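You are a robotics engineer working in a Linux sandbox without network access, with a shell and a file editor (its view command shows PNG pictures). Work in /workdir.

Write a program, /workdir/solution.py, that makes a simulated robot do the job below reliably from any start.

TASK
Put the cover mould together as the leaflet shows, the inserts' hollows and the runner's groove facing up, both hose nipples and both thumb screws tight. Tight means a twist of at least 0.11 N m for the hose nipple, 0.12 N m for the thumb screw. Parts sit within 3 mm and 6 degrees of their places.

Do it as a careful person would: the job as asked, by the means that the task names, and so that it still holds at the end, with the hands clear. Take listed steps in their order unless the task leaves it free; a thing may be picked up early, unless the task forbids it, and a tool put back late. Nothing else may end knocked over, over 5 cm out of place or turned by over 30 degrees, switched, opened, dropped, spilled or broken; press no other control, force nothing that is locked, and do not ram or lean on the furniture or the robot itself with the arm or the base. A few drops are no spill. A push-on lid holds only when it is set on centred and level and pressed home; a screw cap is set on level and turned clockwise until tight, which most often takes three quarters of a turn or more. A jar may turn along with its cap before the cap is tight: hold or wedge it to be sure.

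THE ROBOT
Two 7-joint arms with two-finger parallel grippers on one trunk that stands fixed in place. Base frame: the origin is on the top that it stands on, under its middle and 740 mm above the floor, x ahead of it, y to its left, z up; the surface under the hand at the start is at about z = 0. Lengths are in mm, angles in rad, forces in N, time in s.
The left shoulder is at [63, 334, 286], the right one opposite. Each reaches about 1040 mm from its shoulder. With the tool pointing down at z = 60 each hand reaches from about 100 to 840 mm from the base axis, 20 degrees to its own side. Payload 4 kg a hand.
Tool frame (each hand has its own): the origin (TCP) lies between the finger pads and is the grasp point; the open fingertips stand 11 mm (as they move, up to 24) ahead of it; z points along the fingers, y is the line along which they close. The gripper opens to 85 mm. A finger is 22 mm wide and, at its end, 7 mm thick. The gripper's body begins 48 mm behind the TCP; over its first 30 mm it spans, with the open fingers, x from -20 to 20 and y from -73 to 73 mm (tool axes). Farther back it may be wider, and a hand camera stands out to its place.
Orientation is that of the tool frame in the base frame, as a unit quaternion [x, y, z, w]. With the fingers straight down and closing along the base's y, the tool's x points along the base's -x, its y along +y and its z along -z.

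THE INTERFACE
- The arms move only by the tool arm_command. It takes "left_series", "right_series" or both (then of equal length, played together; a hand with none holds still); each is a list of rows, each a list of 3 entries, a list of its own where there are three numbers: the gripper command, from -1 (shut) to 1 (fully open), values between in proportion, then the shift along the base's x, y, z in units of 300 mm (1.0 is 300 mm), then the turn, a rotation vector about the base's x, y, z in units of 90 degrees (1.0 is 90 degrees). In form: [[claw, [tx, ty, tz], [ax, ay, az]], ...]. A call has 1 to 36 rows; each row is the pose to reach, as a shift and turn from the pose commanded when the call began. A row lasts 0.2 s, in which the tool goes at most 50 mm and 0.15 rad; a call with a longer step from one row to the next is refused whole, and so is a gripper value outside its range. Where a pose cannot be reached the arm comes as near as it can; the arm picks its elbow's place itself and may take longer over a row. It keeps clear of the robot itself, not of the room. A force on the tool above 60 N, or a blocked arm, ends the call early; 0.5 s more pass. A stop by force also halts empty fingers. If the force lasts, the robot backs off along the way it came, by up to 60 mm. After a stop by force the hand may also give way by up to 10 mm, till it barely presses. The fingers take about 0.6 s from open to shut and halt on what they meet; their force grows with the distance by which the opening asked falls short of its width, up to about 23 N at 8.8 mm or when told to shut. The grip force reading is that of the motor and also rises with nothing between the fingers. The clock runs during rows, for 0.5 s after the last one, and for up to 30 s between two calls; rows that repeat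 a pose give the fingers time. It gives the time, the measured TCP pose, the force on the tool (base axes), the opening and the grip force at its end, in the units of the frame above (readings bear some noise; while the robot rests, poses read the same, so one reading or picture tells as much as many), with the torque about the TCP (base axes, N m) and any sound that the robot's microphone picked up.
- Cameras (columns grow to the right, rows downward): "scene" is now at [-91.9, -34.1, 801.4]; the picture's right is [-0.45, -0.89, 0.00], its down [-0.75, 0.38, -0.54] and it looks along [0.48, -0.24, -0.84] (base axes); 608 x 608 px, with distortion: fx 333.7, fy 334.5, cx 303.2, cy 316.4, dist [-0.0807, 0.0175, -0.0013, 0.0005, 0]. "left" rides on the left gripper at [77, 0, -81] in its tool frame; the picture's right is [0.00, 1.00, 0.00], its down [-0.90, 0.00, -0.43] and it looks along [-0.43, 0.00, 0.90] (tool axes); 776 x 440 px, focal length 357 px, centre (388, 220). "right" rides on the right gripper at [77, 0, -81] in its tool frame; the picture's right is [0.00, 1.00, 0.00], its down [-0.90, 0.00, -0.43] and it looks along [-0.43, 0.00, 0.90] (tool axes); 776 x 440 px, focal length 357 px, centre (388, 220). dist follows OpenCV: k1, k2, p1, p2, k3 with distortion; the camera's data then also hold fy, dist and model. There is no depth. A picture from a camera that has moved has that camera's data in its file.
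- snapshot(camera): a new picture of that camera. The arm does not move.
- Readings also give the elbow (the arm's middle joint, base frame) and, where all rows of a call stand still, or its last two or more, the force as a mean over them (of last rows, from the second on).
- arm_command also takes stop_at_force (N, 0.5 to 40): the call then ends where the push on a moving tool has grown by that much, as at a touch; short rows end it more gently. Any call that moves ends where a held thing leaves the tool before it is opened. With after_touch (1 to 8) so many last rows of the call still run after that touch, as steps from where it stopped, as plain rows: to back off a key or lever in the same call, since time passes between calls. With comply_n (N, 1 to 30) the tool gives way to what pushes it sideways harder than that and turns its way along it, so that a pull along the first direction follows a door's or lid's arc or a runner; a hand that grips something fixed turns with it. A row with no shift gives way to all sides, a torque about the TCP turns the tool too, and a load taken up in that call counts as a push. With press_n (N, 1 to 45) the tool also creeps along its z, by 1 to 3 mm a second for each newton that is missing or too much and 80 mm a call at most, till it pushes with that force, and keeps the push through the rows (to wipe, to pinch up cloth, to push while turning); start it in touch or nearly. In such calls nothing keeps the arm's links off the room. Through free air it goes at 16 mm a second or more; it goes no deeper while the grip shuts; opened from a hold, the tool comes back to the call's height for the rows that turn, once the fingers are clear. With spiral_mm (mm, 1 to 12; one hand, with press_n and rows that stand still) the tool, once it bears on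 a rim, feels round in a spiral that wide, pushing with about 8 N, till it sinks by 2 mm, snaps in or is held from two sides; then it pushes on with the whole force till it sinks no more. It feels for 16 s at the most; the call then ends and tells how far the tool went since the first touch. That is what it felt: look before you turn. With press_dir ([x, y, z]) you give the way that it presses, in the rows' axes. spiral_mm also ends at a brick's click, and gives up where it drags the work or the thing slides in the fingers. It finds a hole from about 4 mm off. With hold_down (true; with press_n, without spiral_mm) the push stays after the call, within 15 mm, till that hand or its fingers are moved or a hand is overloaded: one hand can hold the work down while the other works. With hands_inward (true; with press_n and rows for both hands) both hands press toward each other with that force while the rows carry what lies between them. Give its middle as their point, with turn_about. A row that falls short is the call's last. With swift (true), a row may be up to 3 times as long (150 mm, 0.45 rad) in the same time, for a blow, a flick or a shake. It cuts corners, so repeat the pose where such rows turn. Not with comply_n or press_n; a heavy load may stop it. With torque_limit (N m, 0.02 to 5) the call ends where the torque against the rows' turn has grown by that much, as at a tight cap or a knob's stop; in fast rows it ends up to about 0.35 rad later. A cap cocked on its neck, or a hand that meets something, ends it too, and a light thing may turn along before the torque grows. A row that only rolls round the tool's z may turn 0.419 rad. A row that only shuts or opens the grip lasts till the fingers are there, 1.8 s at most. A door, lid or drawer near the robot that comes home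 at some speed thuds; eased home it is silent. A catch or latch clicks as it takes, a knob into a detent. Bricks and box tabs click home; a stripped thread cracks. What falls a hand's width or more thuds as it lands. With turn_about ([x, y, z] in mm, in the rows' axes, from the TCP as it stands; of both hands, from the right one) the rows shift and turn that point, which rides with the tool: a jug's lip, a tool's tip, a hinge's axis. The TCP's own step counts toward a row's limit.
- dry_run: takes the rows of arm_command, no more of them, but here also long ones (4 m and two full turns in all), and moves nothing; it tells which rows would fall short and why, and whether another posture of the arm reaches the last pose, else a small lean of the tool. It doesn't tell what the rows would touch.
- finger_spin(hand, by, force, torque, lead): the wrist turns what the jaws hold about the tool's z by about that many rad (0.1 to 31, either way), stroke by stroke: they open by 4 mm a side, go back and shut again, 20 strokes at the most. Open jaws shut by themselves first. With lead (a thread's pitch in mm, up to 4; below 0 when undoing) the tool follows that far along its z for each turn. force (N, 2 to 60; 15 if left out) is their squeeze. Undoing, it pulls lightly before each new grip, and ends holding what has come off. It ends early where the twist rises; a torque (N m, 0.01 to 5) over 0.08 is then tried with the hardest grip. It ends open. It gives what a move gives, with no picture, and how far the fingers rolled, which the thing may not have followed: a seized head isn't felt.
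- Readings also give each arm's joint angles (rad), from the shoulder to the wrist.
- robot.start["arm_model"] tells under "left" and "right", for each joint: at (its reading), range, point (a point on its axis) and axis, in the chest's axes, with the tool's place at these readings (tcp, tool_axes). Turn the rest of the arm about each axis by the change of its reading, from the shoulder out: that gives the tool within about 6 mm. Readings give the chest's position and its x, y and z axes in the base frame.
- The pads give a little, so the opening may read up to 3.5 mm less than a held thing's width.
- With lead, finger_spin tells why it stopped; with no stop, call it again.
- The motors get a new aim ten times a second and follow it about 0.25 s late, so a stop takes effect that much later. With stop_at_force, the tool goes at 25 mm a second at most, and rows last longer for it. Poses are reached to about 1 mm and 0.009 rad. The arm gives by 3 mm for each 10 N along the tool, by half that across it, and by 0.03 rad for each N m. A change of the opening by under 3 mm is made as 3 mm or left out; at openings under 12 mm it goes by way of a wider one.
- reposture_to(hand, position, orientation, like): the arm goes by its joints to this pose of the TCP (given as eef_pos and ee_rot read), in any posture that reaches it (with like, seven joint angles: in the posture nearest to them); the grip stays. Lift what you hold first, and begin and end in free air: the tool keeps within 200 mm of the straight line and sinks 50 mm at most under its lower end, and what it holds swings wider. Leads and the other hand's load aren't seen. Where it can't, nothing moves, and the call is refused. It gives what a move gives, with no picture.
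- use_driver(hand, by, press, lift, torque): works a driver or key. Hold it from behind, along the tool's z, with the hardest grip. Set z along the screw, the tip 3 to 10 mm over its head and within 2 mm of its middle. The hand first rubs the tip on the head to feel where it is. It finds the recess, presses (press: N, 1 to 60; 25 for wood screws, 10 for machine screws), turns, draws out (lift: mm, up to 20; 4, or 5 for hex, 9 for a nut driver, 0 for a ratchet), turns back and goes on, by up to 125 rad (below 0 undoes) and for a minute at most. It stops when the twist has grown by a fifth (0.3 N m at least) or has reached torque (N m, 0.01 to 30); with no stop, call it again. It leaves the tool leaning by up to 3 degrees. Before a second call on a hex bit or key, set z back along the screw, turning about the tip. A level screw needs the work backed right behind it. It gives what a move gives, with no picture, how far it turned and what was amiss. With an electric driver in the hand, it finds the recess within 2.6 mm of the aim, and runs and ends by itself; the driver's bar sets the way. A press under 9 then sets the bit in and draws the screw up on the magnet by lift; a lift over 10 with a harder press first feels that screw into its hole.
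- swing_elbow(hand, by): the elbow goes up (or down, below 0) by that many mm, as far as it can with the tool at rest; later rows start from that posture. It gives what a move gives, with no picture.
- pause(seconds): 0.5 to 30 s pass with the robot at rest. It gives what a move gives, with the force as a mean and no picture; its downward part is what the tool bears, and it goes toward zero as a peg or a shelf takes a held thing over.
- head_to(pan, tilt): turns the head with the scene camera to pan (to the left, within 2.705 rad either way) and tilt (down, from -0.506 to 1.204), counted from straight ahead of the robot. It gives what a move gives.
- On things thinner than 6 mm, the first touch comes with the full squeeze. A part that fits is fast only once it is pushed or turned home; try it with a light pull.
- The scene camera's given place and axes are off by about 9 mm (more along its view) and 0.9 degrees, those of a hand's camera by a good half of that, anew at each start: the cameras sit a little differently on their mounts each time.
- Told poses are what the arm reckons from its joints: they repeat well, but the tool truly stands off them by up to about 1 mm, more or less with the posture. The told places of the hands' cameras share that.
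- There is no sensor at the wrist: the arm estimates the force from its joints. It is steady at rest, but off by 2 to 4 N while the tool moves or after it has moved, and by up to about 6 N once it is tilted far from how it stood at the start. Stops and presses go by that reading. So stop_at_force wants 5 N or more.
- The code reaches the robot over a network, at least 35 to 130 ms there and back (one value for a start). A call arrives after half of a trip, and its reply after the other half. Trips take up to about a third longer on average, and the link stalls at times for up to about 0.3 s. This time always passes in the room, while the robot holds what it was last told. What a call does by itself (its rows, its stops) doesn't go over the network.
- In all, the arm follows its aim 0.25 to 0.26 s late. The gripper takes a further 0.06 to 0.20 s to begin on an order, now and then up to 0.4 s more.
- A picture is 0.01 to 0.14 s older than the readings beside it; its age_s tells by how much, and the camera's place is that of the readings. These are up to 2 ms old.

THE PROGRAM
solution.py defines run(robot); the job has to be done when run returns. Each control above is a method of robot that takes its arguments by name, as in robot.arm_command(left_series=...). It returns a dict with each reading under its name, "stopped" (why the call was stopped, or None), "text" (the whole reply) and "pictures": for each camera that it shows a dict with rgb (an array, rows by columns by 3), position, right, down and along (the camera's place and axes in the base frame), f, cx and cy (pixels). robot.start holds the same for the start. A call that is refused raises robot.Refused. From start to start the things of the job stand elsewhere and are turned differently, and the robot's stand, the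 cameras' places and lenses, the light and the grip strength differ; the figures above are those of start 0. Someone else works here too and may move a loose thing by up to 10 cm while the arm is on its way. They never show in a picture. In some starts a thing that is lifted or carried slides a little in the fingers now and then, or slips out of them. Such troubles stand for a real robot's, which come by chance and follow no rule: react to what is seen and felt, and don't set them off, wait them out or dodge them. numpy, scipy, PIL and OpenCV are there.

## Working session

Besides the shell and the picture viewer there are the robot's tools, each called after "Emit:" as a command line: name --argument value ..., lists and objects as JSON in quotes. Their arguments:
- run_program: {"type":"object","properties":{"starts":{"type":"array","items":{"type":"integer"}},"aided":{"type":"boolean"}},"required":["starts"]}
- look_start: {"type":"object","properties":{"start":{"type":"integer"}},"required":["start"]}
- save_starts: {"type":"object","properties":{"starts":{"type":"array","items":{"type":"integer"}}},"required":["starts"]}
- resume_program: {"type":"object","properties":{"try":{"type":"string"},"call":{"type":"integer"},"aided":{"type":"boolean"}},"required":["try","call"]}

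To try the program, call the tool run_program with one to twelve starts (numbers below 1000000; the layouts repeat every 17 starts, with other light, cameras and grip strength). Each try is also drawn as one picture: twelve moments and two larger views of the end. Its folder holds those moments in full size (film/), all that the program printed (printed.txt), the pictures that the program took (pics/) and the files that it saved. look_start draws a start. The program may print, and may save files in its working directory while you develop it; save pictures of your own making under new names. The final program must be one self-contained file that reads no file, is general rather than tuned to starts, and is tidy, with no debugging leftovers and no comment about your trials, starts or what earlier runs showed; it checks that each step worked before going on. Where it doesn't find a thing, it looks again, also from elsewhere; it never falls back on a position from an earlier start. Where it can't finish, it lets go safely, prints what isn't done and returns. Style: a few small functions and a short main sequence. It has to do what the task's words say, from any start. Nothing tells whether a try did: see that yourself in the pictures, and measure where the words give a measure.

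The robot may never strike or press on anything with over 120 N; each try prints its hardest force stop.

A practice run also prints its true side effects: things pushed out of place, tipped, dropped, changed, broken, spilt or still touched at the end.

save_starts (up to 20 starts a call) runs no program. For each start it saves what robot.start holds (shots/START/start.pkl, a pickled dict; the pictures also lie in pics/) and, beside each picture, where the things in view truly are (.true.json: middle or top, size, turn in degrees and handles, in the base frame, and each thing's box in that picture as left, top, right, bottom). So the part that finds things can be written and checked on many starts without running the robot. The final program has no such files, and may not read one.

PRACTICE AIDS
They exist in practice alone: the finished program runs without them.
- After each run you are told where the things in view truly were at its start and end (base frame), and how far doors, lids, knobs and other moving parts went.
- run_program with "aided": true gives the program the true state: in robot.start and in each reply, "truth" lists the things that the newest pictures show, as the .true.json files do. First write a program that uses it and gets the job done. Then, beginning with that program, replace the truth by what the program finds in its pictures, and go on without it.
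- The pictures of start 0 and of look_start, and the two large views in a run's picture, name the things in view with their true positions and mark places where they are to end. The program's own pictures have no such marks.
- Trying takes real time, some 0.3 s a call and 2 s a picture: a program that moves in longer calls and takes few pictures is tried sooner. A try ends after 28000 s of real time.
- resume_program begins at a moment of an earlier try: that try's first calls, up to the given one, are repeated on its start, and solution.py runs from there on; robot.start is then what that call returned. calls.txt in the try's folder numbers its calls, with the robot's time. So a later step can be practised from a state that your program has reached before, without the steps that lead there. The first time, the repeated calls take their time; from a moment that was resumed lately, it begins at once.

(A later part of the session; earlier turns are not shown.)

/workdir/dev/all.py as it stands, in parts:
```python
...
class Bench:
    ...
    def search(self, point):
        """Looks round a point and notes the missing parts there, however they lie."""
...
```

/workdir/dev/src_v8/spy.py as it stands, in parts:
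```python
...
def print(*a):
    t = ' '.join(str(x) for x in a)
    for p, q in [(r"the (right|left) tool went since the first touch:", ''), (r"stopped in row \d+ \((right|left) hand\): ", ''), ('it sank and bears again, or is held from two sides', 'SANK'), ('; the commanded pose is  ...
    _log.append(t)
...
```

Emit:
run_program --starts '[120,127,128,130,131,104,109,112,118,116]'

```text
start 120: the program ran to its end; ended at 2057 s after 786 calls; force stops 0; side effects: none; picture: runs/025_start120/film.png
truly, at the start (base frame, mm): runner bar middle [125.0, -8.0, 15.0], turned 56.0 degrees; cavity insert middle [153.0, 91.0, 15.0], turned 22.0 degrees; cavity insert middle [443.0, 168.0, 15.0], turned 42.0 degrees; cavity insert middle [314.0, 325.0, 15.0], turned 175.0 degrees; cavity insert middle [133.0, 208.0, 15.0], turned -116.0 degrees; guide pillar middle [310.0, -213.0, 34.0], turned -90.0 degrees; guide pillar middle [310.0, -263.0, 34.0], turned -90.0 degrees; guide pillar middle [310.0, -313.0, 34.0], turned -90.0 degrees; guide pillar middle [310.0, -363.0, 34.0], turned -90.0 degrees; top plate middle [459.0, 3.0, 10.0], turned -91.0 degrees; guide bush middle [54.0, -100.0, 9.0], turned -119.0 degrees; guide bush middle [145.0, -309.0, 9.0], turned 134.0 degrees; guide bush middle [556.0, -326.0, 9.0], turned -76.0 degrees; guide bush middle [380.0, -311.0, 9.0], turned 144.0 degrees; sprue bush middle [126.0, -158.0, 15.0], turned -147.0 degrees; locating ring middle [483.0, -317.0, 5.0], turned -66.0 degrees
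truly, at the end (base frame, mm): guide pillar middle [254.0, -98.0, 42.0], turned -56.0 degrees; guide pillar middle [254.0, 58.0, 42.0], turned -101.0 degrees; guide pillar middle [346.0, -98.0, 42.0], turned -12.0 degrees; guide pillar middle [346.0, 58.0, 42.0], turned 69.0 degrees; top plate middle [300.0, -20.0, 52.0], turned -90.0 degrees; guide bush middle [346.0, -98.0, 51.0], turned -22.0 degrees; guide bush middle [346.0, 58.0, 51.0], turned -79.0 degrees; guide bush middle [254.0, 58.0, 51.0], turned -72.0 degrees; guide bush middle [255.0, -98.0, 51.0], turned -162.0 degrees; sprue bush middle [300.0, -21.0, 57.0], turned -124.0 degrees; locating ring middle [300.0, -21.0, 67.0], turned -90.0 degrees; hose nipple middle [300.0, -141.0, 43.0], turned -87.0 degrees; hose nipple middle [300.0, 101.0, 43.0], turned 161.0 degrees; thumb screw middle [300.0, -41.0, 73.0], turned 155.0 degrees; thumb screw middle [300.0, 1.0, 73.0], turned -2.0 degrees; orange plug middle [269.0, 576.0, 6.0], turned -90.0 degrees
The hose nipple holds 0.2 N m after 3.0 turns.
The hose nipple holds 0.2 N m after 3.2 turns.
The thumb screw holds 0.125 N m after 6.7 turns.
The thumb screw holds 0.125 N m after 6.7 turns.

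start 127: the program ran to its end; ended at 1603 s after 634 calls; force stops 0; side effects: none; picture: runs/025_start127/film.png
truly, at the start (base frame, mm): runner bar middle [502.0, -152.0, 15.0], turned -178.0 degrees; cavity insert middle [260.0, -126.0, 15.0], turned 95.0 degrees; cavity insert middle [37.0, -216.0, 15.0], turned 3.0 degrees; cavity insert middle [381.0, -94.0, 15.0], turned 154.0 degrees; cavity insert middle [484.0, 23.0, 15.0], turned 154.0 degrees; guide pillar middle [310.0, -513.0, 34.0], turned -90.0 degrees; guide pillar middle [310.0, -563.0, 34.0], turned -90.0 degrees; top plate middle [460.0, -295.0, 10.0], turned -92.0 degrees; guide bush middle [135.0, -646.0, 9.0], turned -14.0 degrees; guide bush middle [368.0, -508.0, 9.0], turned 168.0 degrees; sprue bush middle [457.0, -156.0, 15.0], turned -101.0 degrees; locating ring middle [448.0, -523.0, 5.0], turned 12.0 degrees; hose nipple middle [440.0, -633.0, 20.0], turned 88.0 degrees; hose nipple middle [497.0, -534.0, 20.0], turned -5.0 degrees; thumb screw middle [171.0, -699.0, 15.0], turned 48.0 degrees; yellow lead middle [383.0, 130.0, 3.0]
truly, at the end (base frame, mm): runner bar middle [300.0, -320.0, 27.0], turned 90.0 degrees; cavity insert middle [319.0, -367.0, 27.0], turned 90.0 degrees; cavity insert middle [281.0, -273.0, 27.0], turned 90.0 degrees; cavity insert middle [281.0, -367.0, 27.0], turned 90.0 degrees; guide pillar middle [254.0, -242.0, 42.0], turned -102.0 degrees; guide pillar middle [255.0, -398.0, 42.0], turned -90.0 degrees; guide pillar middle [347.0, -398.0, 42.0], turned -4.0 degrees; guide pillar middle [346.0, -242.0, 42.0], turned 146.0 degrees; top plate middle [301.0, -320.0, 52.0], turned -90.0 degrees; guide bush middle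 [347.0, -398.0, 51.0], turned 133.0 degrees; guide bush middle [346.0, -242.0, 51.0], turned -19.0 degrees; guide bush middle [254.0, -243.0, 51.0], turned 109.0 degrees; guide bush middle [255.0, -398.0, 51.0], turned -159.0 degrees; sprue bush middle [301.0, -320.0, 57.0], turned -113.0 degrees; locating ring middle [301.0, -320.0, 67.0], turned 88.0 degrees; hose nipple middle [300.0, -441.0, 43.0], turned 151.0 degrees
The hose nipple holds 0.2 N m after 3.0 turns.
The hose nipple holds 0.2 N m after 3.0 turns.
The thumb screw holds 0.2 N m after 5.1 turns.
The thumb screw holds 0.2 N m after 5.1 turns.

start 128: the program ran to its end; ended at 1888 s after 731 calls; force stops 0; side effects: none; picture: runs/025_start128/film.png
truly, at the start (base frame, mm): runner bar middle [210.0, 344.0, 15.0], turned 147.0 degrees; cavity insert middle [259.0, 254.0, 15.0], turned 103.0 degrees; cavity insert middle [448.0, 141.0, 15.0], turned 9.0 degrees; cavity insert middle [176.0, 35.0, 15.0], turned 98.0 degrees; cavity insert middle [579.0, 267.0, 15.0], turned -149.0 degrees; guide pillar middle [310.0, -213.0, 34.0], turned -90.0 degrees; guide pillar middle [310.0, -263.0, 34.0], turned -90.0 degrees; guide pillar middle [310.0, -313.0, 34.0], turned -90.0 degrees; guide pillar middle [310.0, -363.0, 34.0], turned -90.0 degrees; top plate middle [456.0, -1.0, 10.0], turned -92.0 degrees; guide bush middle [435.0, -284.0, 9.0], turned 84.0 degrees; guide bush middle [202.0, -93.0, 9.0], turned -49.0 degrees; guide bush middle [528.0, -301.0, 9.0], turned -34.0 degrees; guide bush middle [393.0, -217.0, 9.0], turned -38.0 degrees; sprue bush middle [540.0, -353.0, 15.0], turned 35.0 degrees; locating ring middle [469.0, -207.0, 5.0], turned -75.0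 degrees
truly, at the end (base frame, mm): runner bar middle [300.0, -20.0, 27.0], turned 90.0 degrees; cavity insert middle [319.0, -67.0, 27.0], turned 90.0 degrees; cavity insert middle [281.0, 27.0, 27.0], turned -90.0 degrees; cavity insert middle [281.0, -67.0, 27.0], turned 90.0 degrees; cavity insert middle [319.0, 27.0, 27.0], turned 90.0 degrees; guide pillar middle [254.0, -98.0, 42.0], turned -54.0 degrees; guide pillar middle [255.0, 59.0, 42.0], turned -101.0 degrees; guide pillar middle [346.0, -98.0, 42.0], turned -12.0 degrees; top plate middle [301.0, -19.0, 52.0], turned -90.0 degrees; guide bush middle [255.0, 59.0, 51.0], turned 78.0 degrees; guide bush middle [347.0, 58.0, 51.0], turned -141.0 degrees; guide bush middle [346.0, -98.0, 51.0], turned 111.0 degrees; guide bush middle [254.0, -97.0, 51.0], turned -10.0 degrees; sprue bush middle [300.0, -19.0, 57.0], turned 87.0 degrees; locating ring middle [301.0, -19.0, 67.0], turned -90.0 degrees; hose nipple middle [300.0, -141.0, 43.0], turned -78.0 degrees
Setback: the cavity insert is no longer where it was
The hose nipple holds 0.2 N m after 3.2 turns.
The hose nipple holds 0.2 N m after 3.2 turns.
The thumb screw holds 0.125 N m after 6.8 turns.
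The thumb screw holds 0.125 N m after 6.8 turns.

start 130: the program ran to its end; ended at 1748 s after 684 calls; force stops 0; side effects: none; picture: runs/025_start130/film.png
truly, at the start (base frame, mm): runner bar middle [337.0, 160.0, 15.0], turned -155.0 degrees; cavity insert middle [218.0, 225.0, 15.0], turned 170.0 degrees; cavity insert middle [284.0, 319.0, 15.0], turned 12.0 degrees; cavity insert middle [160.0, 134.0, 15.0], turned -75.0 degrees; cavity insert middle [577.0, 261.0, 15.0], turned -50.0 degrees; guide pillar middle [310.0, -213.0, 34.0], turned -90.0 degrees; guide pillar middle [310.0, -263.0, 34.0], turned -90.0 degrees; guide pillar middle [310.0, -313.0, 34.0], turned -90.0 degrees; guide pillar middle [310.0, -363.0, 34.0], turned -90.0 degrees; top plate middle [446.0, -9.0, 10.0], turned -91.0 degrees; guide bush middle [169.0, -241.0, 9.0], turned 108.0 degrees; guide bush middle [376.0, -255.0, 9.0], turned -74.0 degrees; guide bush middle [187.0, -56.0, 9.0], turned -113.0 degrees; guide bush middle [368.0, -195.0, 9.0], turned 77.0 degrees; sprue bush middle [477.0, -240.0, 15.0], turned -138.0 degrees; locating ring middle [506.0, -354.0, 5.0], turned -174.0 degrees
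truly, at the end (base frame, mm): runner bar middle [300.0, -20.0, 27.0], turned 90.0 degrees; guide pillar middle [254.0, -98.0, 42.0], turned -56.0 degrees; guide pillar middle [254.0, 58.0, 42.0], turned -101.0 degrees; guide pillar middle [347.0, -98.0, 42.0], turned -20.0 degrees; guide pillar middle [346.0, 58.0, 42.0], turned 76.0 degrees; top plate middle [300.0, -20.0, 52.0], turned -89.0 degrees; guide bush middle [345.0, 59.0, 51.0], turned 47.0 degrees; guide bush middle [347.0, -97.0, 51.0], turned -17.0 degrees; guide bush middle [253.0, 58.0, 51.0], turned -168.0 degrees; guide bush middle [255.0, -99.0, 51.0], turned 112.0 degrees; sprue bush middle [301.0, -20.0, 57.0], turned -101.0 degrees; locating ring middle [301.0, -20.0, 67.0], turned -89.0 degrees; hose nipple middle [300.0, -141.0, 43.0], turned -22.0 degrees; hose nipple middle [300.0, 101.0, 43.0], turned -5.0 degrees; thumb screw middle [300.0, 1.0, 73.0], turned 125.0 degrees; thumb screw middle [301.0, -41.0, 73.0], turned 7.0 degrees
The hose nipple holds 0.2 N m after 3.0 turns.
The hose nipple holds 0.2 N m after 3.0 turns.
The thumb screw holds 0.2 N m after 5.1 turns.
The thumb screw holds 0.2 N m after 5.1 turns.

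start 131: the program ran to its end; ended at 1986 s after 803 calls; force stops 0; side effects: none; picture: runs/025_start131/film.png
truly, at the start (base frame, mm): runner bar middle [143.0, -34.0, 15.0], turned 59.0 degrees; cavity insert middle [402.0, 151.0, 15.0], turned 136.0 degrees; cavity insert middle [265.0, 106.0, 15.0], turned -91.0 degrees; cavity insert middle [471.0, 56.0, 15.0], turned 75.0 degrees; cavity insert middle [459.0, -24.0, 15.0], turned -24.0 degrees; guide pillar middle [310.0, -413.0, 34.0], turned -90.0 degrees; guide pillar middle [310.0, -463.0, 34.0], turned -90.0 degrees; guide pillar middle [310.0, -513.0, 34.0], turned -90.0 degrees; guide pillar middle [310.0, -563.0, 34.0], turned -90.0 degrees; top plate middle [460.0, -190.0, 10.0], turned -90.0 degrees; guide bush middle [457.0, -406.0, 9.0], turned -80.0 degrees; guide bush middle [393.0, -445.0, 9.0], turned 21.0 degrees; sprue bush middle [228.0, -406.0, 15.0], turned -109.0 degrees; locating ring middle [431.0, -525.0, 5.0], turned -117.0 degrees; hose nipple middle [189.0, -207.0, 20.0], turned 163.0 degrees; hose nipple middle [393.0, -325.0, 20.0], turned -121.0 degrees
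truly, at the end (base frame, mm): runner bar middle [300.0, -220.0, 27.0], turned 90.0 degrees; cavity insert middle [319.0, -173.0, 27.0], turned 90.0 degrees; cavity insert middle [281.0, -267.0, 27.0], turned -90.0 degrees; cavity insert middle [319.0, -267.0, 27.0], turned 90.0 degrees; cavity insert middle [281.0, -173.0, 27.0], turned -90.0 degrees; guide pillar middle [255.0, -298.0, 42.0], turned -43.0 degrees; guide pillar middle [254.0, -142.0, 42.0], turned -90.0 degrees; guide pillar middle [347.0, -297.0, 42.0], turned 2.0 degrees; guide pillar middle [346.0, -142.0, 42.0], turned 136.0 degrees; top plate middle [301.0, -219.0, 52.0], turned -89.0 degrees; guide bush middle [253.0, -142.0, 51.0], turned -78.0 degrees; guide bush middle [345.0, -141.0, 51.0], turned -13.0 degrees; guide bush middle [347.0, -297.0, 51.0], turned 12.0 degrees; guide bush middle [255.0, -298.0, 51.0], turned 45.0 degrees; sprue bush middle [301.0, -220.0, 57.0], turned 72.0 degrees; locating ring middle [301.0, -219.0, 67.0], turned -88.0 degrees
Setback: the cavity insert is no longer where it was
The hose nipple holds 0.2 N m after 3.0 turns.
The hose nipple holds 0.2 N m after 3.0 turns.
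Setback: stopped in row 3 (right hand): the held thing left the tool; the commanded pose is now the measured one
The thumb screw holds 0.2 N m after 5.1 turns.
The thumb screw holds 0.2 N m after 5.1 turns.

start 104: the program ran to its end; ended at 1871 s after 760 calls; force stops 0; side effects: none; picture: runs/025_start104/film.png
truly, at the start (base frame, mm): runner bar middle [409.0, 328.0, 15.0], turned 117.0 degrees; cavity insert middle [351.0, 211.0, 15.0], turned -170.0 degrees; cavity insert middle [162.0, 161.0, 15.0], turned 133.0 degrees; cavity insert middle [559.0, 279.0, 15.0], turned 113.0 degrees; cavity insert middle [249.0, 324.0, 15.0], turned 19.0 degrees; guide pillar middle [310.0, -213.0, 34.0], turned -90.0 degrees; guide pillar middle [310.0, -263.0, 34.0], turned -90.0 degrees; guide pillar middle [310.0, -313.0, 34.0], turned -90.0 degrees; guide pillar middle [310.0, -363.0, 34.0], turned -90.0 degrees; top plate middle [464.0, -2.0, 10.0], turned -90.0 degrees; guide bush middle [430.0, -257.0, 9.0], turned 6.0 degrees; guide bush middle [141.0, -65.0, 9.0], turned 39.0 degrees; guide bush middle [64.0, -256.0, 9.0], turned -98.0 degrees; guide bush middle [396.0, -154.0, 9.0], turned 143.0 degrees; sprue bush middle [377.0, -395.0, 15.0], turned -51.0 degrees; locating ring middle [462.0, -345.0, 5.0], turned 146.0 degrees
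truly, at the end (base frame, mm): runner bar middle [300.0, -20.0, 27.0], turned 90.0 degrees; cavity insert middle [281.0, -67.0, 27.0], turned -90.0 degrees; cavity insert middle [319.0, -67.0, 27.0], turned 90.0 degrees; cavity insert middle [281.0, 27.0, 27.0], turned -90.0 degrees; cavity insert middle [319.0, 27.0, 27.0], turned -90.0 degrees; guide pillar middle [254.0, -98.0, 42.0], turned -60.0 degrees; guide pillar middle [254.0, 58.0, 42.0], turned -103.0 degrees; guide pillar middle [346.0, -98.0, 42.0], turned -14.0 degrees; guide pillar middle [346.0, 58.0, 42.0], turned -55.0 degrees; top plate middle [300.0, -19.0, 52.0], turned -90.0 degrees; guide bush middle [253.0, 58.0, 51.0], turned 9.0 degrees; guide bush middle [255.0, -98.0, 51.0], turned 16.0 degrees; guide bush middle [346.0, 59.0, 51.0], turned 99.0 degrees; guide bush middle [347.0, -97.0, 51.0], turned -176.0 degrees; sprue bush middle [300.0, -20.0, 57.0], turned -70.0 degrees; locating ring middle [300.0, -20.0, 67.0], turned -90.0 degrees
The hose nipple holds 0.2 N m after 3.0 turns.
Setback: the hose nipple is no longer where it was
The hose nipple holds 0.2 N m after 3.0 turns.
Setback: stopped (right hand): the held thing left the tool; the commanded pose is now the measured one
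The thumb screw holds 0.2 N m after 5.1 turns.
The thumb screw holds 0.2 N m after 5.1 turns.

start 109: the program ran to its end; ended at 1638 s after 634 calls; force stops 0; side effects: none; picture: runs/025_start109/film.png
truly, at the start (base frame, mm): runner bar middle [256.0, 289.0, 15.0], turned 76.0 degrees; cavity insert middle [484.0, 261.0, 15.0], turned -140.0 degrees; cavity insert middle [362.0, 361.0, 15.0], turned -165.0 degrees; cavity insert middle [343.0, 196.0, 15.0], turned -179.0 degrees; cavity insert middle [189.0, 373.0, 15.0], turned 142.0 degrees; guide pillar middle [310.0, -213.0, 34.0], turned -90.0 degrees; guide pillar middle [310.0, -263.0, 34.0], turned -90.0 degrees; guide pillar middle [310.0, -313.0, 34.0], turned -90.0 degrees; guide pillar middle [310.0, -363.0, 34.0], turned -90.0 degrees; top plate middle [448.0, -10.0, 10.0], turned -90.0 degrees; guide bush middle [379.0, -253.0, 9.0], turned 60.0 degrees; guide bush middle [335.0, -415.0, 9.0], turned -91.0 degrees; guide bush middle [100.0, -71.0, 9.0], turned -119.0 degrees; guide bush middle [448.0, -202.0, 9.0], turned -18.0 degrees; sprue bush middle [475.0, -328.0, 15.0], turned 107.0 degrees; locating ring middle [546.0, -290.0, 5.0], turned 21.0 degrees
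truly, at the end (base frame, mm): guide pillar middle [254.0, -98.0, 42.0], turned -56.0 degrees; guide pillar middle [254.0, 58.0, 42.0], turned -99.0 degrees; guide pillar middle [346.0, -98.0, 42.0], turned -11.0 degrees; guide pillar middle [346.0, 59.0, 42.0], turned 79.0 degrees; top plate middle [301.0, -19.0, 52.0], turned -90.0 degrees; guide bush middle [255.0, 59.0, 51.0], turned 46.0 degrees; guide bush middle [347.0, 59.0, 51.0], turned 42.0 degrees; guide bush middle [347.0, -97.0, 51.0], turned -15.0 degrees; guide bush middle [255.0, -97.0, 51.0], turned 9.0 degrees; sprue bush middle [302.0, -19.0, 57.0], turned 124.0 degrees; locating ring middle [302.0, -19.0, 67.0], turned 90.0 degrees; hose nipple middle [300.0, -141.0, 43.0], turned -17.0 degrees; hose nipple middle [300.0, 101.0, 43.0], turned 76.0 degrees; thumb screw middle [301.0, 2.0, 73.0], turned -122.0 degrees; thumb screw middle [301.0, -40.0, 73.0], turned 121.0 degrees; orange plug middle [269.0, 576.0, 6.0], turned -90.0 degrees
The hose nipple holds 0.2 N m after 3.0 turns.
The hose nipple holds 0.2 N m after 3.0 turns.
The thumb screw holds 0.2 N m after 5.1 turns.
The thumb screw holds 0.2 N m after 5.1 turns.

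start 112: the program ran to its end; ended at 1678 s after 660 calls; force stops 0; side effects: none; picture: runs/025_start112/film.png
truly, at the start (base frame, mm): runner bar middle [541.0, 254.0, 15.0], turned 51.0 degrees; cavity insert middle [319.0, 264.0, 15.0], turned -137.0 degrees; cavity insert middle [475.0, 149.0, 15.0], turned 19.0 degrees; cavity insert middle [414.0, 356.0, 15.0], turned -123.0 degrees; cavity insert middle [66.0, 147.0, 15.0], turned 86.0 degrees; guide pillar middle [310.0, -213.0, 34.0], turned -90.0 degrees; guide pillar middle [310.0, -263.0, 34.0], turned -90.0 degrees; guide pillar middle [310.0, -313.0, 34.0], turned -90.0 degrees; guide pillar middle [310.0, -363.0, 34.0], turned -90.0 degrees; top plate middle [453.0, 17.0, 10.0], turned -91.0 degrees; guide bush middle [510.0, -117.0, 9.0], turned 99.0 degrees; guide bush middle [379.0, -226.0, 9.0], turned 163.0 degrees; guide bush middle [431.0, -384.0, 9.0], turned -155.0 degrees; guide bush middle [492.0, -176.0, 9.0], turned -85.0 degrees; sprue bush middle [126.0, 11.0, 15.0], turned 136.0 degrees; locating ring middle [545.0, -282.0, 5.0], turned -175.0 degrees
truly, at the end (base frame, mm): runner bar middle [300.0, -20.0, 27.0], turned -90.0 degrees; cavity insert middle [281.0, -67.0, 27.0], turned -90.0 degrees; cavity insert middle [281.0, 27.0, 27.0], turned -90.0 degrees; cavity insert middle [319.0, -67.0, 27.0], turned -90.0 degrees; guide pillar middle [255.0, -98.0, 42.0], turned -56.0 degrees; guide pillar middle [254.0, 58.0, 42.0], turned -103.0 degrees; guide pillar middle [347.0, -97.0, 42.0], turned -11.0 degrees; guide pillar middle [346.0, 58.0, 42.0], turned 83.0 degrees; top plate middle [301.0, -20.0, 52.0], turned -89.0 degrees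; guide bush middle [348.0, -97.0, 51.0], turned 70.0 degrees; guide bush middle [256.0, -98.0, 51.0], turned -169.0 degrees; guide bush middle [346.0, 59.0, 51.0], turned -40.0 degrees; guide bush middle [254.0, 58.0, 51.0], turned -80.0 degrees; sprue bush middle [302.0, -19.0, 57.0], turned 128.0 degrees; locating ring middle [302.0, -19.0, 67.0], turned -89.0 degrees; hose nipple middle [300.0, 101.0, 43.0], turned 144.0 degrees
The hose nipple holds 0.2 N m after 3.0 turns.
The hose nipple holds 0.2 N m after 3.0 turns.
Setback: stopped in row 3 (right hand): the held thing left the tool; the commanded pose is now the measured one
The thumb screw holds 0.2 N m after 5.1 turns.
The thumb screw holds 0.2 N m after 5.1 turns.

start 118: the program ran to its end; ended at 2083 s after 798 calls; force stops 0; side effects: none; picture: runs/025_start118/film.png
truly, at the start (base frame, mm): runner bar middle [190.0, 118.0, 15.0], turned 8.0 degrees; cavity insert middle [-11.0, 140.0, 15.0], turned -40.0 degrees; cavity insert middle [415.0, 176.0, 15.0], turned 142.0 degrees; cavity insert middle [121.0, 151.0, 15.0], turned -128.0 degrees; cavity insert middle [273.0, 127.0, 15.0], turned 90.0 degrees; guide pillar middle [210.0, -313.0, 34.0], turned -90.0 degrees; guide pillar middle [210.0, -363.0, 34.0], turned -90.0 degrees; guide pillar middle [210.0, -413.0, 34.0], turned -90.0 degrees; guide pillar middle [210.0, -463.0, 34.0], turned -90.0 degrees; top plate middle [359.0, -81.0, 10.0], turned -89.0 degrees; guide bush middle [29.0, -409.0, 9.0], turned 100.0 degrees; guide bush middle [362.0, -452.0, 9.0], turned -177.0 degrees; guide bush middle [426.0, -445.0, 9.0], turned 54.0 degrees; sprue bush middle [61.0, -159.0, 15.0], turned 63.0 degrees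; locating ring middle [325.0, -368.0, 5.0], turned 103.0 degrees; hose nipple middle [314.0, -217.0, 20.0], turned -77.0 degrees
truly, at the end (base frame, mm): guide pillar middle [154.0, -198.0, 42.0], turned -14.0 degrees; guide pillar middle [246.0, -42.0, 42.0], turned -179.0 degrees; guide pillar middle [246.0, -198.0, 42.0], turned 45.0 degrees; guide pillar middle [154.0, -42.0, 42.0], turned -163.0 degrees; top plate middle [200.0, -120.0, 52.0], turned -90.0 degrees; guide bush middle [245.0, -198.0, 51.0], turned -21.0 degrees; guide bush middle [246.0, -42.0, 51.0], turned 171.0 degrees; guide bush middle [153.0, -197.0, 51.0], turned 167.0 degrees; guide bush middle [154.0, -42.0, 51.0], turned 30.0 degrees; sprue bush middle [200.0, -120.0, 57.0], turned 100.0 degrees; locating ring middle [199.0, -120.0, 67.0], turned 90.0 degrees; hose nipple middle [200.0, -241.0, 43.0], turned -23.0 degrees; hose nipple middle [200.0, 1.0, 43.0], turned -1.0 degrees; thumb screw middle [200.0, -99.0, 73.0], turned -25.0 degrees; thumb screw middle [199.0, -141.0, 73.0], turned -149.0 degrees; white plug middle [169.0, 411.0, 6.0], turned -90.0 degrees
The hose nipple holds 0.2 N m after 3.1 turns.
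The hose nipple holds 0.2 N m after 3.0 turns.
Setback: the guide bush doesn't go in
The thumb screw holds 0.125 N m after 6.5 turns.
The thumb screw holds 0.125 N m after 6.8 turns.

start 116: the program ran to its end; ended at 1743 s after 669 calls; force stops 0; side effects: none; picture: runs/025_start116/film.png
truly, at the start (base frame, mm): runner bar middle [162.0, -161.0, 15.0], turned -147.0 degrees; cavity insert middle [232.0, 80.0, 15.0], turned -129.0 degrees; cavity insert middle [437.0, 19.0, 15.0], turned -120.0 degrees; cavity insert middle [556.0, 101.0, 15.0], turned 123.0 degrees; cavity insert middle [304.0, 157.0, 15.0], turned 20.0 degrees; guide pillar middle [310.0, -413.0, 34.0], turned -90.0 degrees; guide pillar middle [310.0, -463.0, 34.0], turned -90.0 degrees; guide pillar middle [310.0, -513.0, 34.0], turned -90.0 degrees; guide pillar middle [310.0, -563.0, 34.0], turned -90.0 degrees; top plate middle [460.0, -190.0, 10.0], turned -90.0 degrees; guide bush middle [455.0, -531.0, 9.0], turned 53.0 degrees; guide bush middle [176.0, -234.0, 9.0], turned 173.0 degrees; guide bush middle [487.0, -434.0, 9.0], turned 55.0 degrees; sprue bush middle [528.0, -525.0, 15.0], turned 63.0 degrees; locating ring middle [406.0, -446.0, 5.0], turned -155.0 degrees; hose nipple middle [155.0, -319.0, 20.0], turned 176.0 degrees
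truly, at the end (base frame, mm): runner bar middle [300.0, -220.0, 27.0], turned -90.0 degrees; guide pillar middle [255.0, -298.0, 42.0], turned -34.0 degrees; guide pillar middle [254.0, -142.0, 42.0], turned -101.0 degrees; guide pillar middle [347.0, -298.0, 42.0], turned 10.0 degrees; guide pillar middle [346.0, -142.0, 42.0], turned 138.0 degrees; top plate middle [302.0, -220.0, 52.0], turned -90.0 degrees; guide bush middle [255.0, -298.0, 51.0], turned 110.0 degrees; guide bush middle [347.0, -297.0, 51.0], turned -41.0 degrees; guide bush middle [347.0, -141.0, 51.0], turned 105.0 degrees; guide bush middle [255.0, -142.0, 51.0], turned 42.0 degrees; sprue bush middle [302.0, -220.0, 57.0], turned 123.0 degrees; locating ring middle [302.0, -220.0, 67.0], turned -89.0 degrees; hose nipple middle [300.0, -99.0, 43.0], turned 35.0 degrees; hose nipple middle [300.0, -341.0, 43.0], turned -14.0 degrees; thumb screw middle [301.0, -199.0, 73.0], turned 138.0 degrees; thumb screw middle [302.0, -241.0, 73.0], turned -138.0 degrees
The hose nipple holds 0.2 N m after 3.0 turns.
The hose nipple holds 0.2 N m after 3.0 turns.
The thumb screw holds 0.2 N m after 5.1 turns.
The thumb screw holds 0.2 N m after 5.1 turns.
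```

```bash
cd /workdir; cmp solution.py dev/final_v8.py && echo same; ls -d runs/025*; ls runs/025_start127* runs/025_start127*/film; python3 -c "
from PIL import Image
import glob
for f in sorted(glob.glob('runs/025_start127*/film/*'))+glob.glob('runs/025_start127*/film.png'): print(f, Image.open(f).size)"
```

```text
same
runs/025_start104
runs/025_start109
runs/025_start112
runs/025_start116
runs/025_start118
runs/025_start120
runs/025_start127
runs/025_start128
runs/025_start130
runs/025_start131
runs/025_start127:
calls.txt
film
film.png
pics
printed.txt
solution.py

runs/025_start127/film:
00_0s.png
01_43s.png
02_99s.png
03_143s.png
04_239s.png
05_338s.png
06_548s.png
07_770s.png
08_1005s.png
09_1185s.png
10_1385s.png
11_1603s.png
runs/025_start127/film/00_0s.png (640, 400)
runs/025_start127/film/01_43s.png (640, 400)
runs/025_start127/film/02_99s.png (640, 400)
runs/025_start127/film/03_143s.png (640, 400)
runs/025_start127/film/04_239s.png (640, 400)
runs/025_start127/film/05_338s.png (640, 400)
runs/025_start127/film/06_548s.png (640, 400)
runs/025_start127/film/07_770s.png (640, 400)
runs/025_start127/film/08_1005s.png (640, 400)
runs/025_start127/film/09_1185s.png (640, 400)
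runs/025_start127/film/10_1385s.png (640, 400)
runs/025_start127/film/11_1603s.png (640, 400)
runs/025_start127/film.png (1280, 1000)
```

View /workdir/runs/025_start127/film.png

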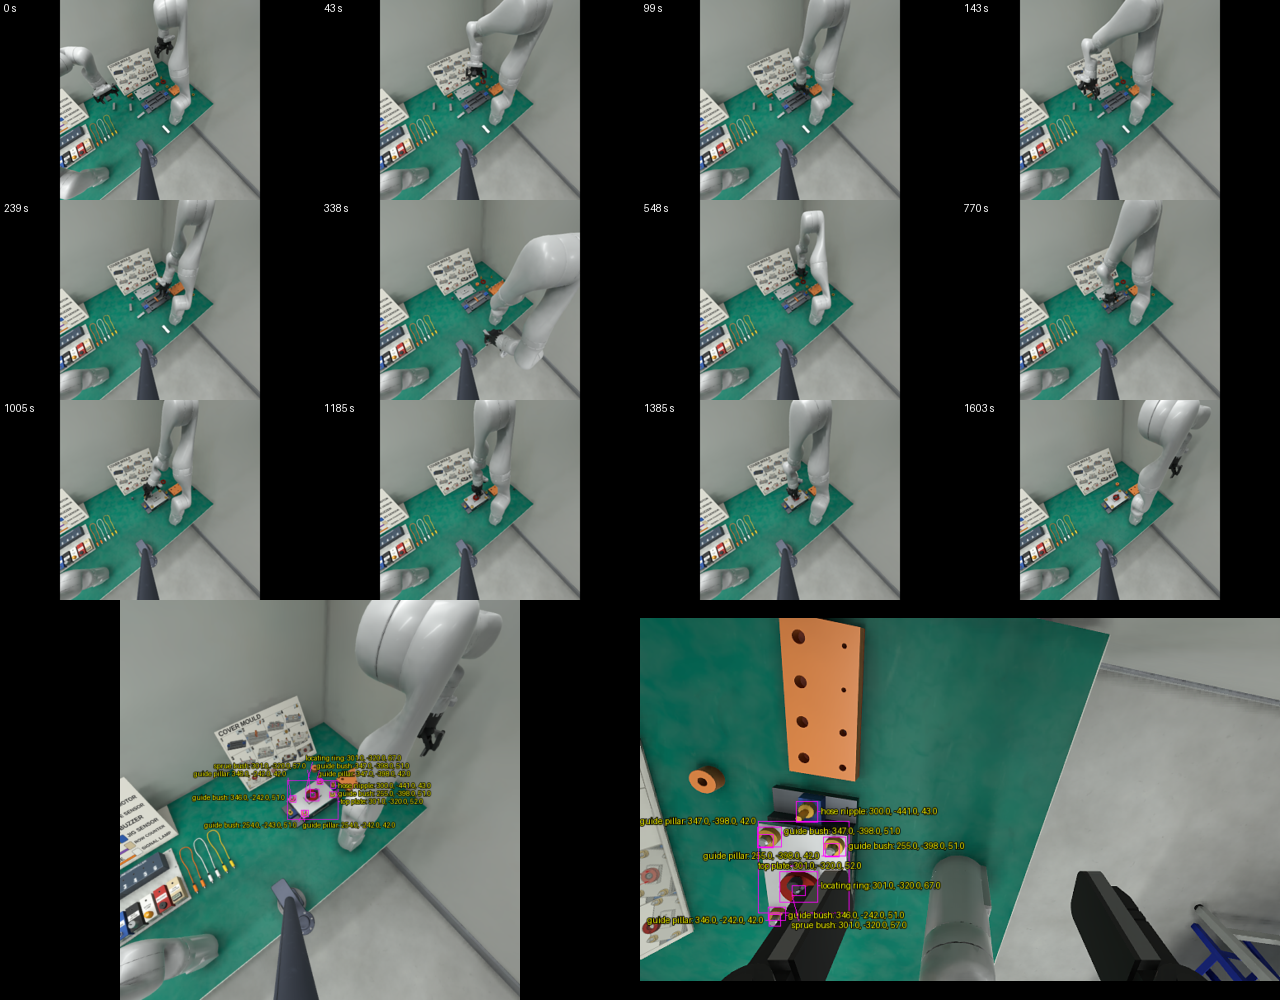

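```bash
cd /workdir; for s in 120 127 128 130 131 104 109 112 118 116; do echo "== $s"; cat runs/025_start$s/printed.txt; ls runs/025_start$s/pics | grep png | tail -3; cmp runs/025_start$s/solution.py solution.py; done
```

```text
== 120
The hose nipple holds 0.2 N m after 3.0 turns.
The hose nipple holds 0.2 N m after 3.2 turns.
The thumb screw holds 0.125 N m after 6.7 turns.
The thumb screw holds 0.125 N m after 6.7 turns.
833_right.png
837_right.png
842_right.png
== 127
The hose nipple holds 0.2 N m after 3.0 turns.
The hose nipple holds 0.2 N m after 3.0 turns.
The thumb screw holds 0.2 N m after 5.1 turns.
The thumb screw holds 0.2 N m after 5.1 turns.
678_right.png
682_right.png
686_right.png
== 128
Setback: the cavity insert is no longer where it was
The hose nipple holds 0.2 N m after 3.2 turns.
The hose nipple holds 0.2 N m after 3.2 turns.
The thumb screw holds 0.125 N m after 6.8 turns.
The thumb screw holds 0.125 N m after 6.8 turns.
778_right.png
782_right.png
786_right.png
== 130
The hose nipple holds 0.2 N m after 3.0 turns.
The hose nipple holds 0.2 N m after 3.0 turns.
The thumb screw holds 0.2 N m after 5.1 turns.
The thumb screw holds 0.2 N m after 5.1 turns.
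729_right.png
733_right.png
737_right.png
== 131
Setback: the cavity insert is no longer where it was
The hose nipple holds 0.2 N m after 3.0 turns.
The hose nipple holds 0.2 N m after 3.0 turns.
Setback: stopped in row 3 (right hand): the held thing left the tool; the commanded pose is now the measured one
The thumb screw holds 0.2 N m after 5.1 turns.
The thumb screw holds 0.2 N m after 5.1 turns.
847_right.png
851_right.png
855_right.png
== 104
The hose nipple holds 0.2 N m after 3.0 turns.
Setback: the hose nipple is no longer where it was
The hose nipple holds 0.2 N m after 3.0 turns.
Setback: stopped (right hand): the held thing left the tool; the commanded pose is now the measured one
The thumb screw holds 0.2 N m after 5.1 turns.
The thumb screw holds 0.2 N m after 5.1 turns.
806_right.png
810_right.png
814_right.png
== 109
The hose nipple holds 0.2 N m after 3.0 turns.
The hose nipple holds 0.2 N m after 3.0 turns.
The thumb screw holds 0.2 N m after 5.1 turns.
The thumb screw holds 0.2 N m after 5.1 turns.
677_left.png
681_left.png
685_left.png
== 112
The hose nipple holds 0.2 N m after 3.0 turns.
The hose nipple holds 0.2 N m after 3.0 turns.
Setback: stopped in row 3 (right hand): the held thing left the tool; the commanded pose is now the measured one
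The thumb screw holds 0.2 N m after 5.1 turns.
The thumb screw holds 0.2 N m after 5.1 turns.
702_right.png
706_right.png
710_right.png
== 118
The hose nipple holds 0.2 N m after 3.1 turns.
The hose nipple holds 0.2 N m after 3.0 turns.
Setback: the guide bush doesn't go in
The thumb screw holds 0.125 N m after 6.5 turns.
The thumb screw holds 0.125 N m after 6.8 turns.
845_right.png
849_right.png
853_right.png
== 116
The hose nipple holds 0.2 N m after 3.0 turns.
The hose nipple holds 0.2 N m after 3.0 turns.
The thumb screw holds 0.2 N m after 5.1 turns.
The thumb screw holds 0.2 N m after 5.1 turns.
712_right.png
716_right.png
720_right.png
```

```bash
cd /workdir/dev; cat u.py | head -40; python3 - <<'E'
import glob,re
from PIL import Image, ImageDraw
S=[120,127,128,130,131,104,109,112,118,116]
for k,part in enumerate([S[:5],S[5:]]):
    W,H=517,293
    im=Image.new('RGB',(W*3,H*5))
    for r,s in enumerate(part):
        fs=sorted([f for f in glob.glob(f'/workdir/runs/025_start{s}/pics/*.png') if 'scene' not in f],key=lambda f:int(re.search(r'/(\d+)_\w+\.png',f).group(1)))[-3:]
        for c,f in enumerate(fs):
            t=Image.open(f).convert('RGB').resize((W,H)); ImageDraw.Draw(t).text((4,4),f'{s} {f.split("/")[-1]}',fill=(255,255,0))
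            im.paste(t,(c*W,r*H))
    im.save(f'/workdir/view/end{k}.png')
    im.resize((int(W*3*0.62),int(H*5*0.62))).save(f'/workdir/view/end{k}s.png')
E
```

```text
import pickle, numpy as np, cv2
from PIL import Image, ImageDraw
def load(run): return pickle.load(open(f'/workdir/runs/{run}/shots.pkl','rb'))
def grid(ims,out='/workdir/view/m.png',cols=2,labels=None):
    ims=[Image.fromarray(np.ascontiguousarray(i)) if isinstance(i,np.ndarray) else i for i in ims]
    w=max(i.width for i in ims);h=max(i.height for i in ims)
    W=Image.new('RGB',(w*min(cols,len(ims)),h*((len(ims)+cols-1)//cols)))
    for i,im in enumerate(ims):
        W.paste(im,(w*(i%cols),h*(i//cols)))
        if labels: ImageDraw.Draw(W).text((w*(i%cols)+3,h*(i//cols)+3),str(labels[i]),fill=(255,0,255))
    W.save(out)
def proj(p,X):
    d=np.asarray(X,float)-p['position']; z=d@p['along']
    return np.stack([p['cx']+p['f']*(d@p['right'])/z,p['cy']+p['f']*(d@p['down'])/z],-1)
def back(p,u,v,z):
    d=p['along']+(u-p['cx'])/p['f']*p['right']+(v-p['cy'])/p['f']*p['down']
    return p['position']+d*(z-p['position'][2])/d[2]
def zoom(img,u,v,r,s):
    M=np.array([[s,0,(r-u)*s+(s-1)/2],[0,s,(r-v)*s+(s-1)/2]],float)
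    return cv2.warpAffine(img,M,(int(2*r*s),int(2*r*s)),flags=cv2.INTER_CUBIC)
def loadp(run):
    S=load(run)
    for p in S: p['rgb']=cv2.imdecode(p['png'],1)
    return S
```

View /workdir/view/end0s.png

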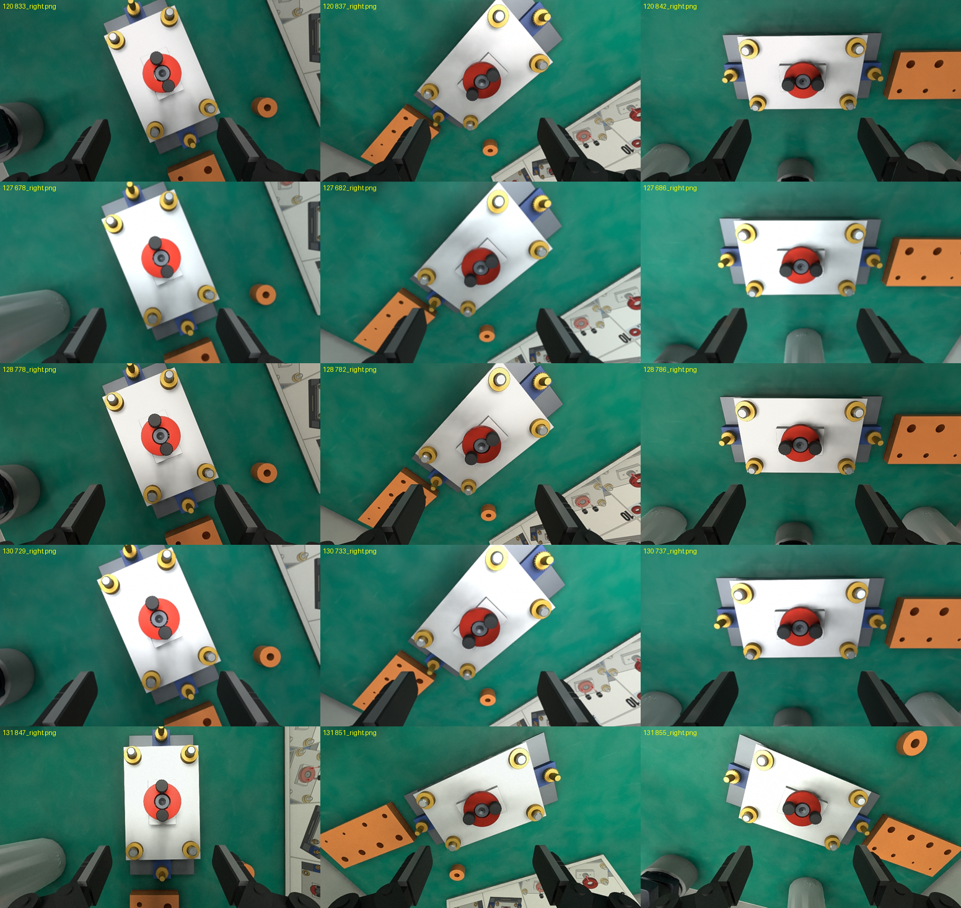

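View /workdir/view/end1s.png

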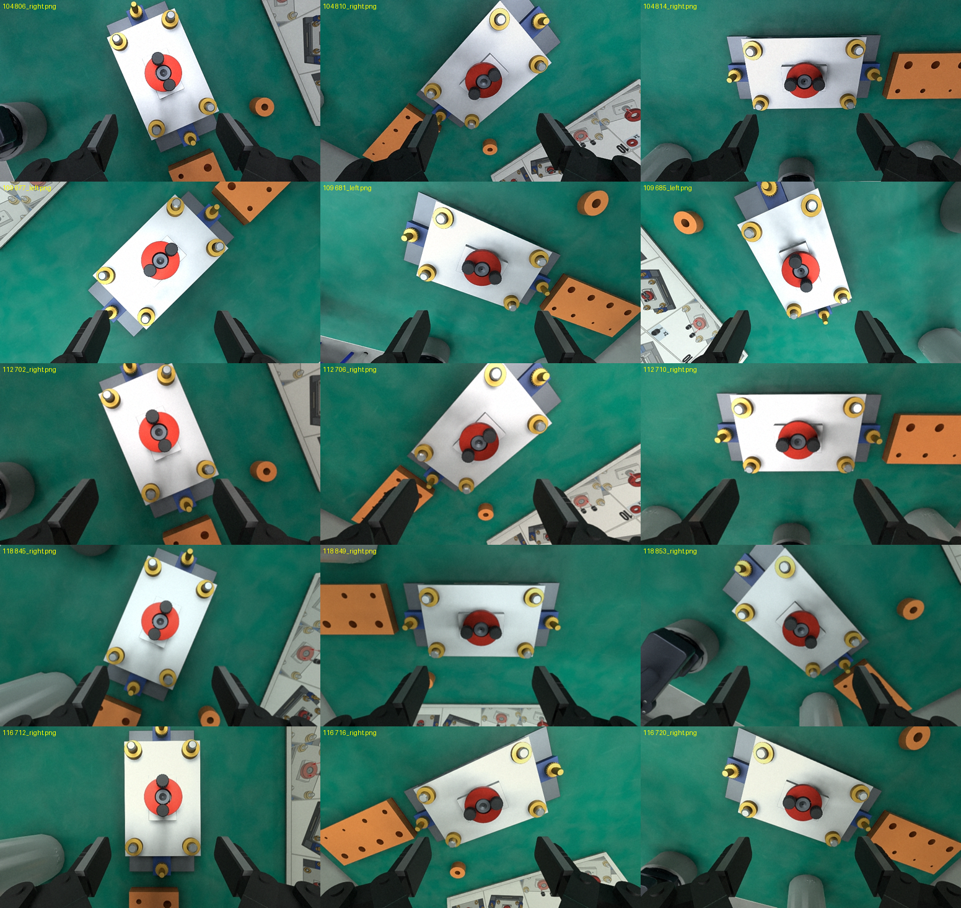

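```bash
cd /workdir; cmp solution.py dev/final_v8.py && echo same; grep -n "^def \|^class " solution.py | tail -60; tail -70 solution.py; head -5 runs/025_start127/calls.txt; ls runs/025_start127/pics | grep -c png
```

```text
same
574:class Room:
599:def sweep(a, b, stride=0.06):
604:class Arm:
723:class Pilot:
797:class Patch:
820:def patches(view, mask, thinnest=3):
826:def find_base(view):
838:def find_bounds(views, base, free):
863:def guesses(shape, rest, frame):
869:def best_fit(things, views, others, span, free=(X, Y, YAW)):
875:def align(mark, views, others):
898:def merit(thing):
902:def explain(patch, shape, rest, views, others):
911:def identify(patch, shapes, views, others, upright, least):
924:def strays(views, known, fixtures):
941:def right_way_up(thing, views, others):
950:def attitudes(shape):
957:def edge_volumes(view, cells, others, blur):
967:def comb(shape, point, views, others):
1000:class Bench:
1204:class Grip:
1212:class Move:
1222:def symmetries(shape):
1226:def grips(shape):
1245:def rough_grips(part):
1265:def ways_to(arm, room, T, shape, grip, opening):
1281:def plan(bench, parts, goals, choice):
1307:def free_spots(bench, shape):
1322:def halts(spot, rest):
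1326:def detour(bench, part, goal):
1342:def next_move(bench, parts, goal):
1356:class Seat:
1379:def host_of(bench, seat):
1383:def host_in(views, bench, seat, *hiding):
1390:def go_for(bench, parts, goal):
1403:def take(bench, move):
1429:def in_hand(arm, view):
1455:def push_home(arm, home, seat):
1470:def let_go(arm):
1476:def lay_down(arm, depth):
1482:def toward_pillar(bench, place):
1489:def put(bench, move, seat):
1512:def set_down(bench, arm, goals):
1526:def check(bench, seat, views):
1538:def sits(part, place, within):
1544:def examine(bench, seat):
1561:def inspect(bench):
1574:def turning_pose(bench, shape, place):
1594:def screw_down(arm, tool, seat):
1610:def tighten(bench, seat):
1634:def locate(bench, shape):
1654:def fill(bench, seat):
1669:def get_ready(bench):
1679:def assemble(bench):
1690:def free_hand(bench):
1704:def recover(bench):
1711:def attempt(bench, *steps):
1722:def withdraw(bench):
1729:def report(bench):
1737:def run(robot):
    bench.use(bench.active)


def assemble(bench):
    for seat in SEATS:
        if seat not in bench.filled:
            if seat.shape is PLATE:
                inspect(bench)
            fill(bench, seat)
        if seat.thread and seat not in bench.tight:
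            tighten(bench, seat)
    inspect(bench)


def free_hand(bench):
    """Sets down what the hand at work holds, or opens it, and lifts it clear."""
    arm = bench.active
    if arm.held and arm.width > 3:
        shape = arm.held.shape
        rests = shape.rests + [raised(shape.resting(arm.T @ arm.held.T), z) for z in (0, 10)]
        spots = free_spots(bench, shape)
        set_down(bench, arm, [T for rest, spot in product(rests, spots) for T in halts(spot, rest)])
    arm.held = None
    if arm.opening == 0:
        arm.grip(arm.width + 10)
    arm.travel(bench.room(arm), raised(arm.aim, max(140 - arm.aim[2, 3], 0)))


def recover(bench):
    """Frees the hand after a step that went wrong, and looks at what lies there now."""
    free_hand(bench)
    bench.search(placed(bench.active.T, (0, 0, 20)))
    inspect(bench)


def attempt(bench, *steps):
    """Runs some steps and tells whether they worked."""
    try:
        for step in steps:
            step(bench)
    except (Trouble, ValueError, cv2.error) as trouble:
        print("Setback:", trouble)
        return False
    return True


def withdraw(bench):
    """Takes the hands clear; a part that can't be set down elsewhere is lowered where it is."""
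    if not attempt(bench, free_hand) and bench.active.held:
        lay_down(bench.active, 140)
    bench.park()


def report(bench):
    for seat in SEATS:
        if seat not in bench.filled:
            print(f"Not done: a {seat.shape.name} is not in its place.")
        elif seat.thread and seat not in bench.tight:
            print(f"Not done: a {seat.shape.name} is not tight.")


def run(robot):
    bench, setbacks = Bench(robot), []
    done = attempt(bench, get_ready, assemble)
    while not done and len(setbacks) < 25 and setbacks.count(len(bench.filled)) < 6:
        setbacks.append(len(bench.filled))
        done = attempt(bench, get_ready, recover, assemble)
    if bench.active:
        attempt(bench, withdraw)
    report(bench)
1 1.1 s arm_command
2 3.9 s reposture_to
3 5.0 s arm_command
4 5.1 s snapshot
5 6.4 s arm_command
97
```

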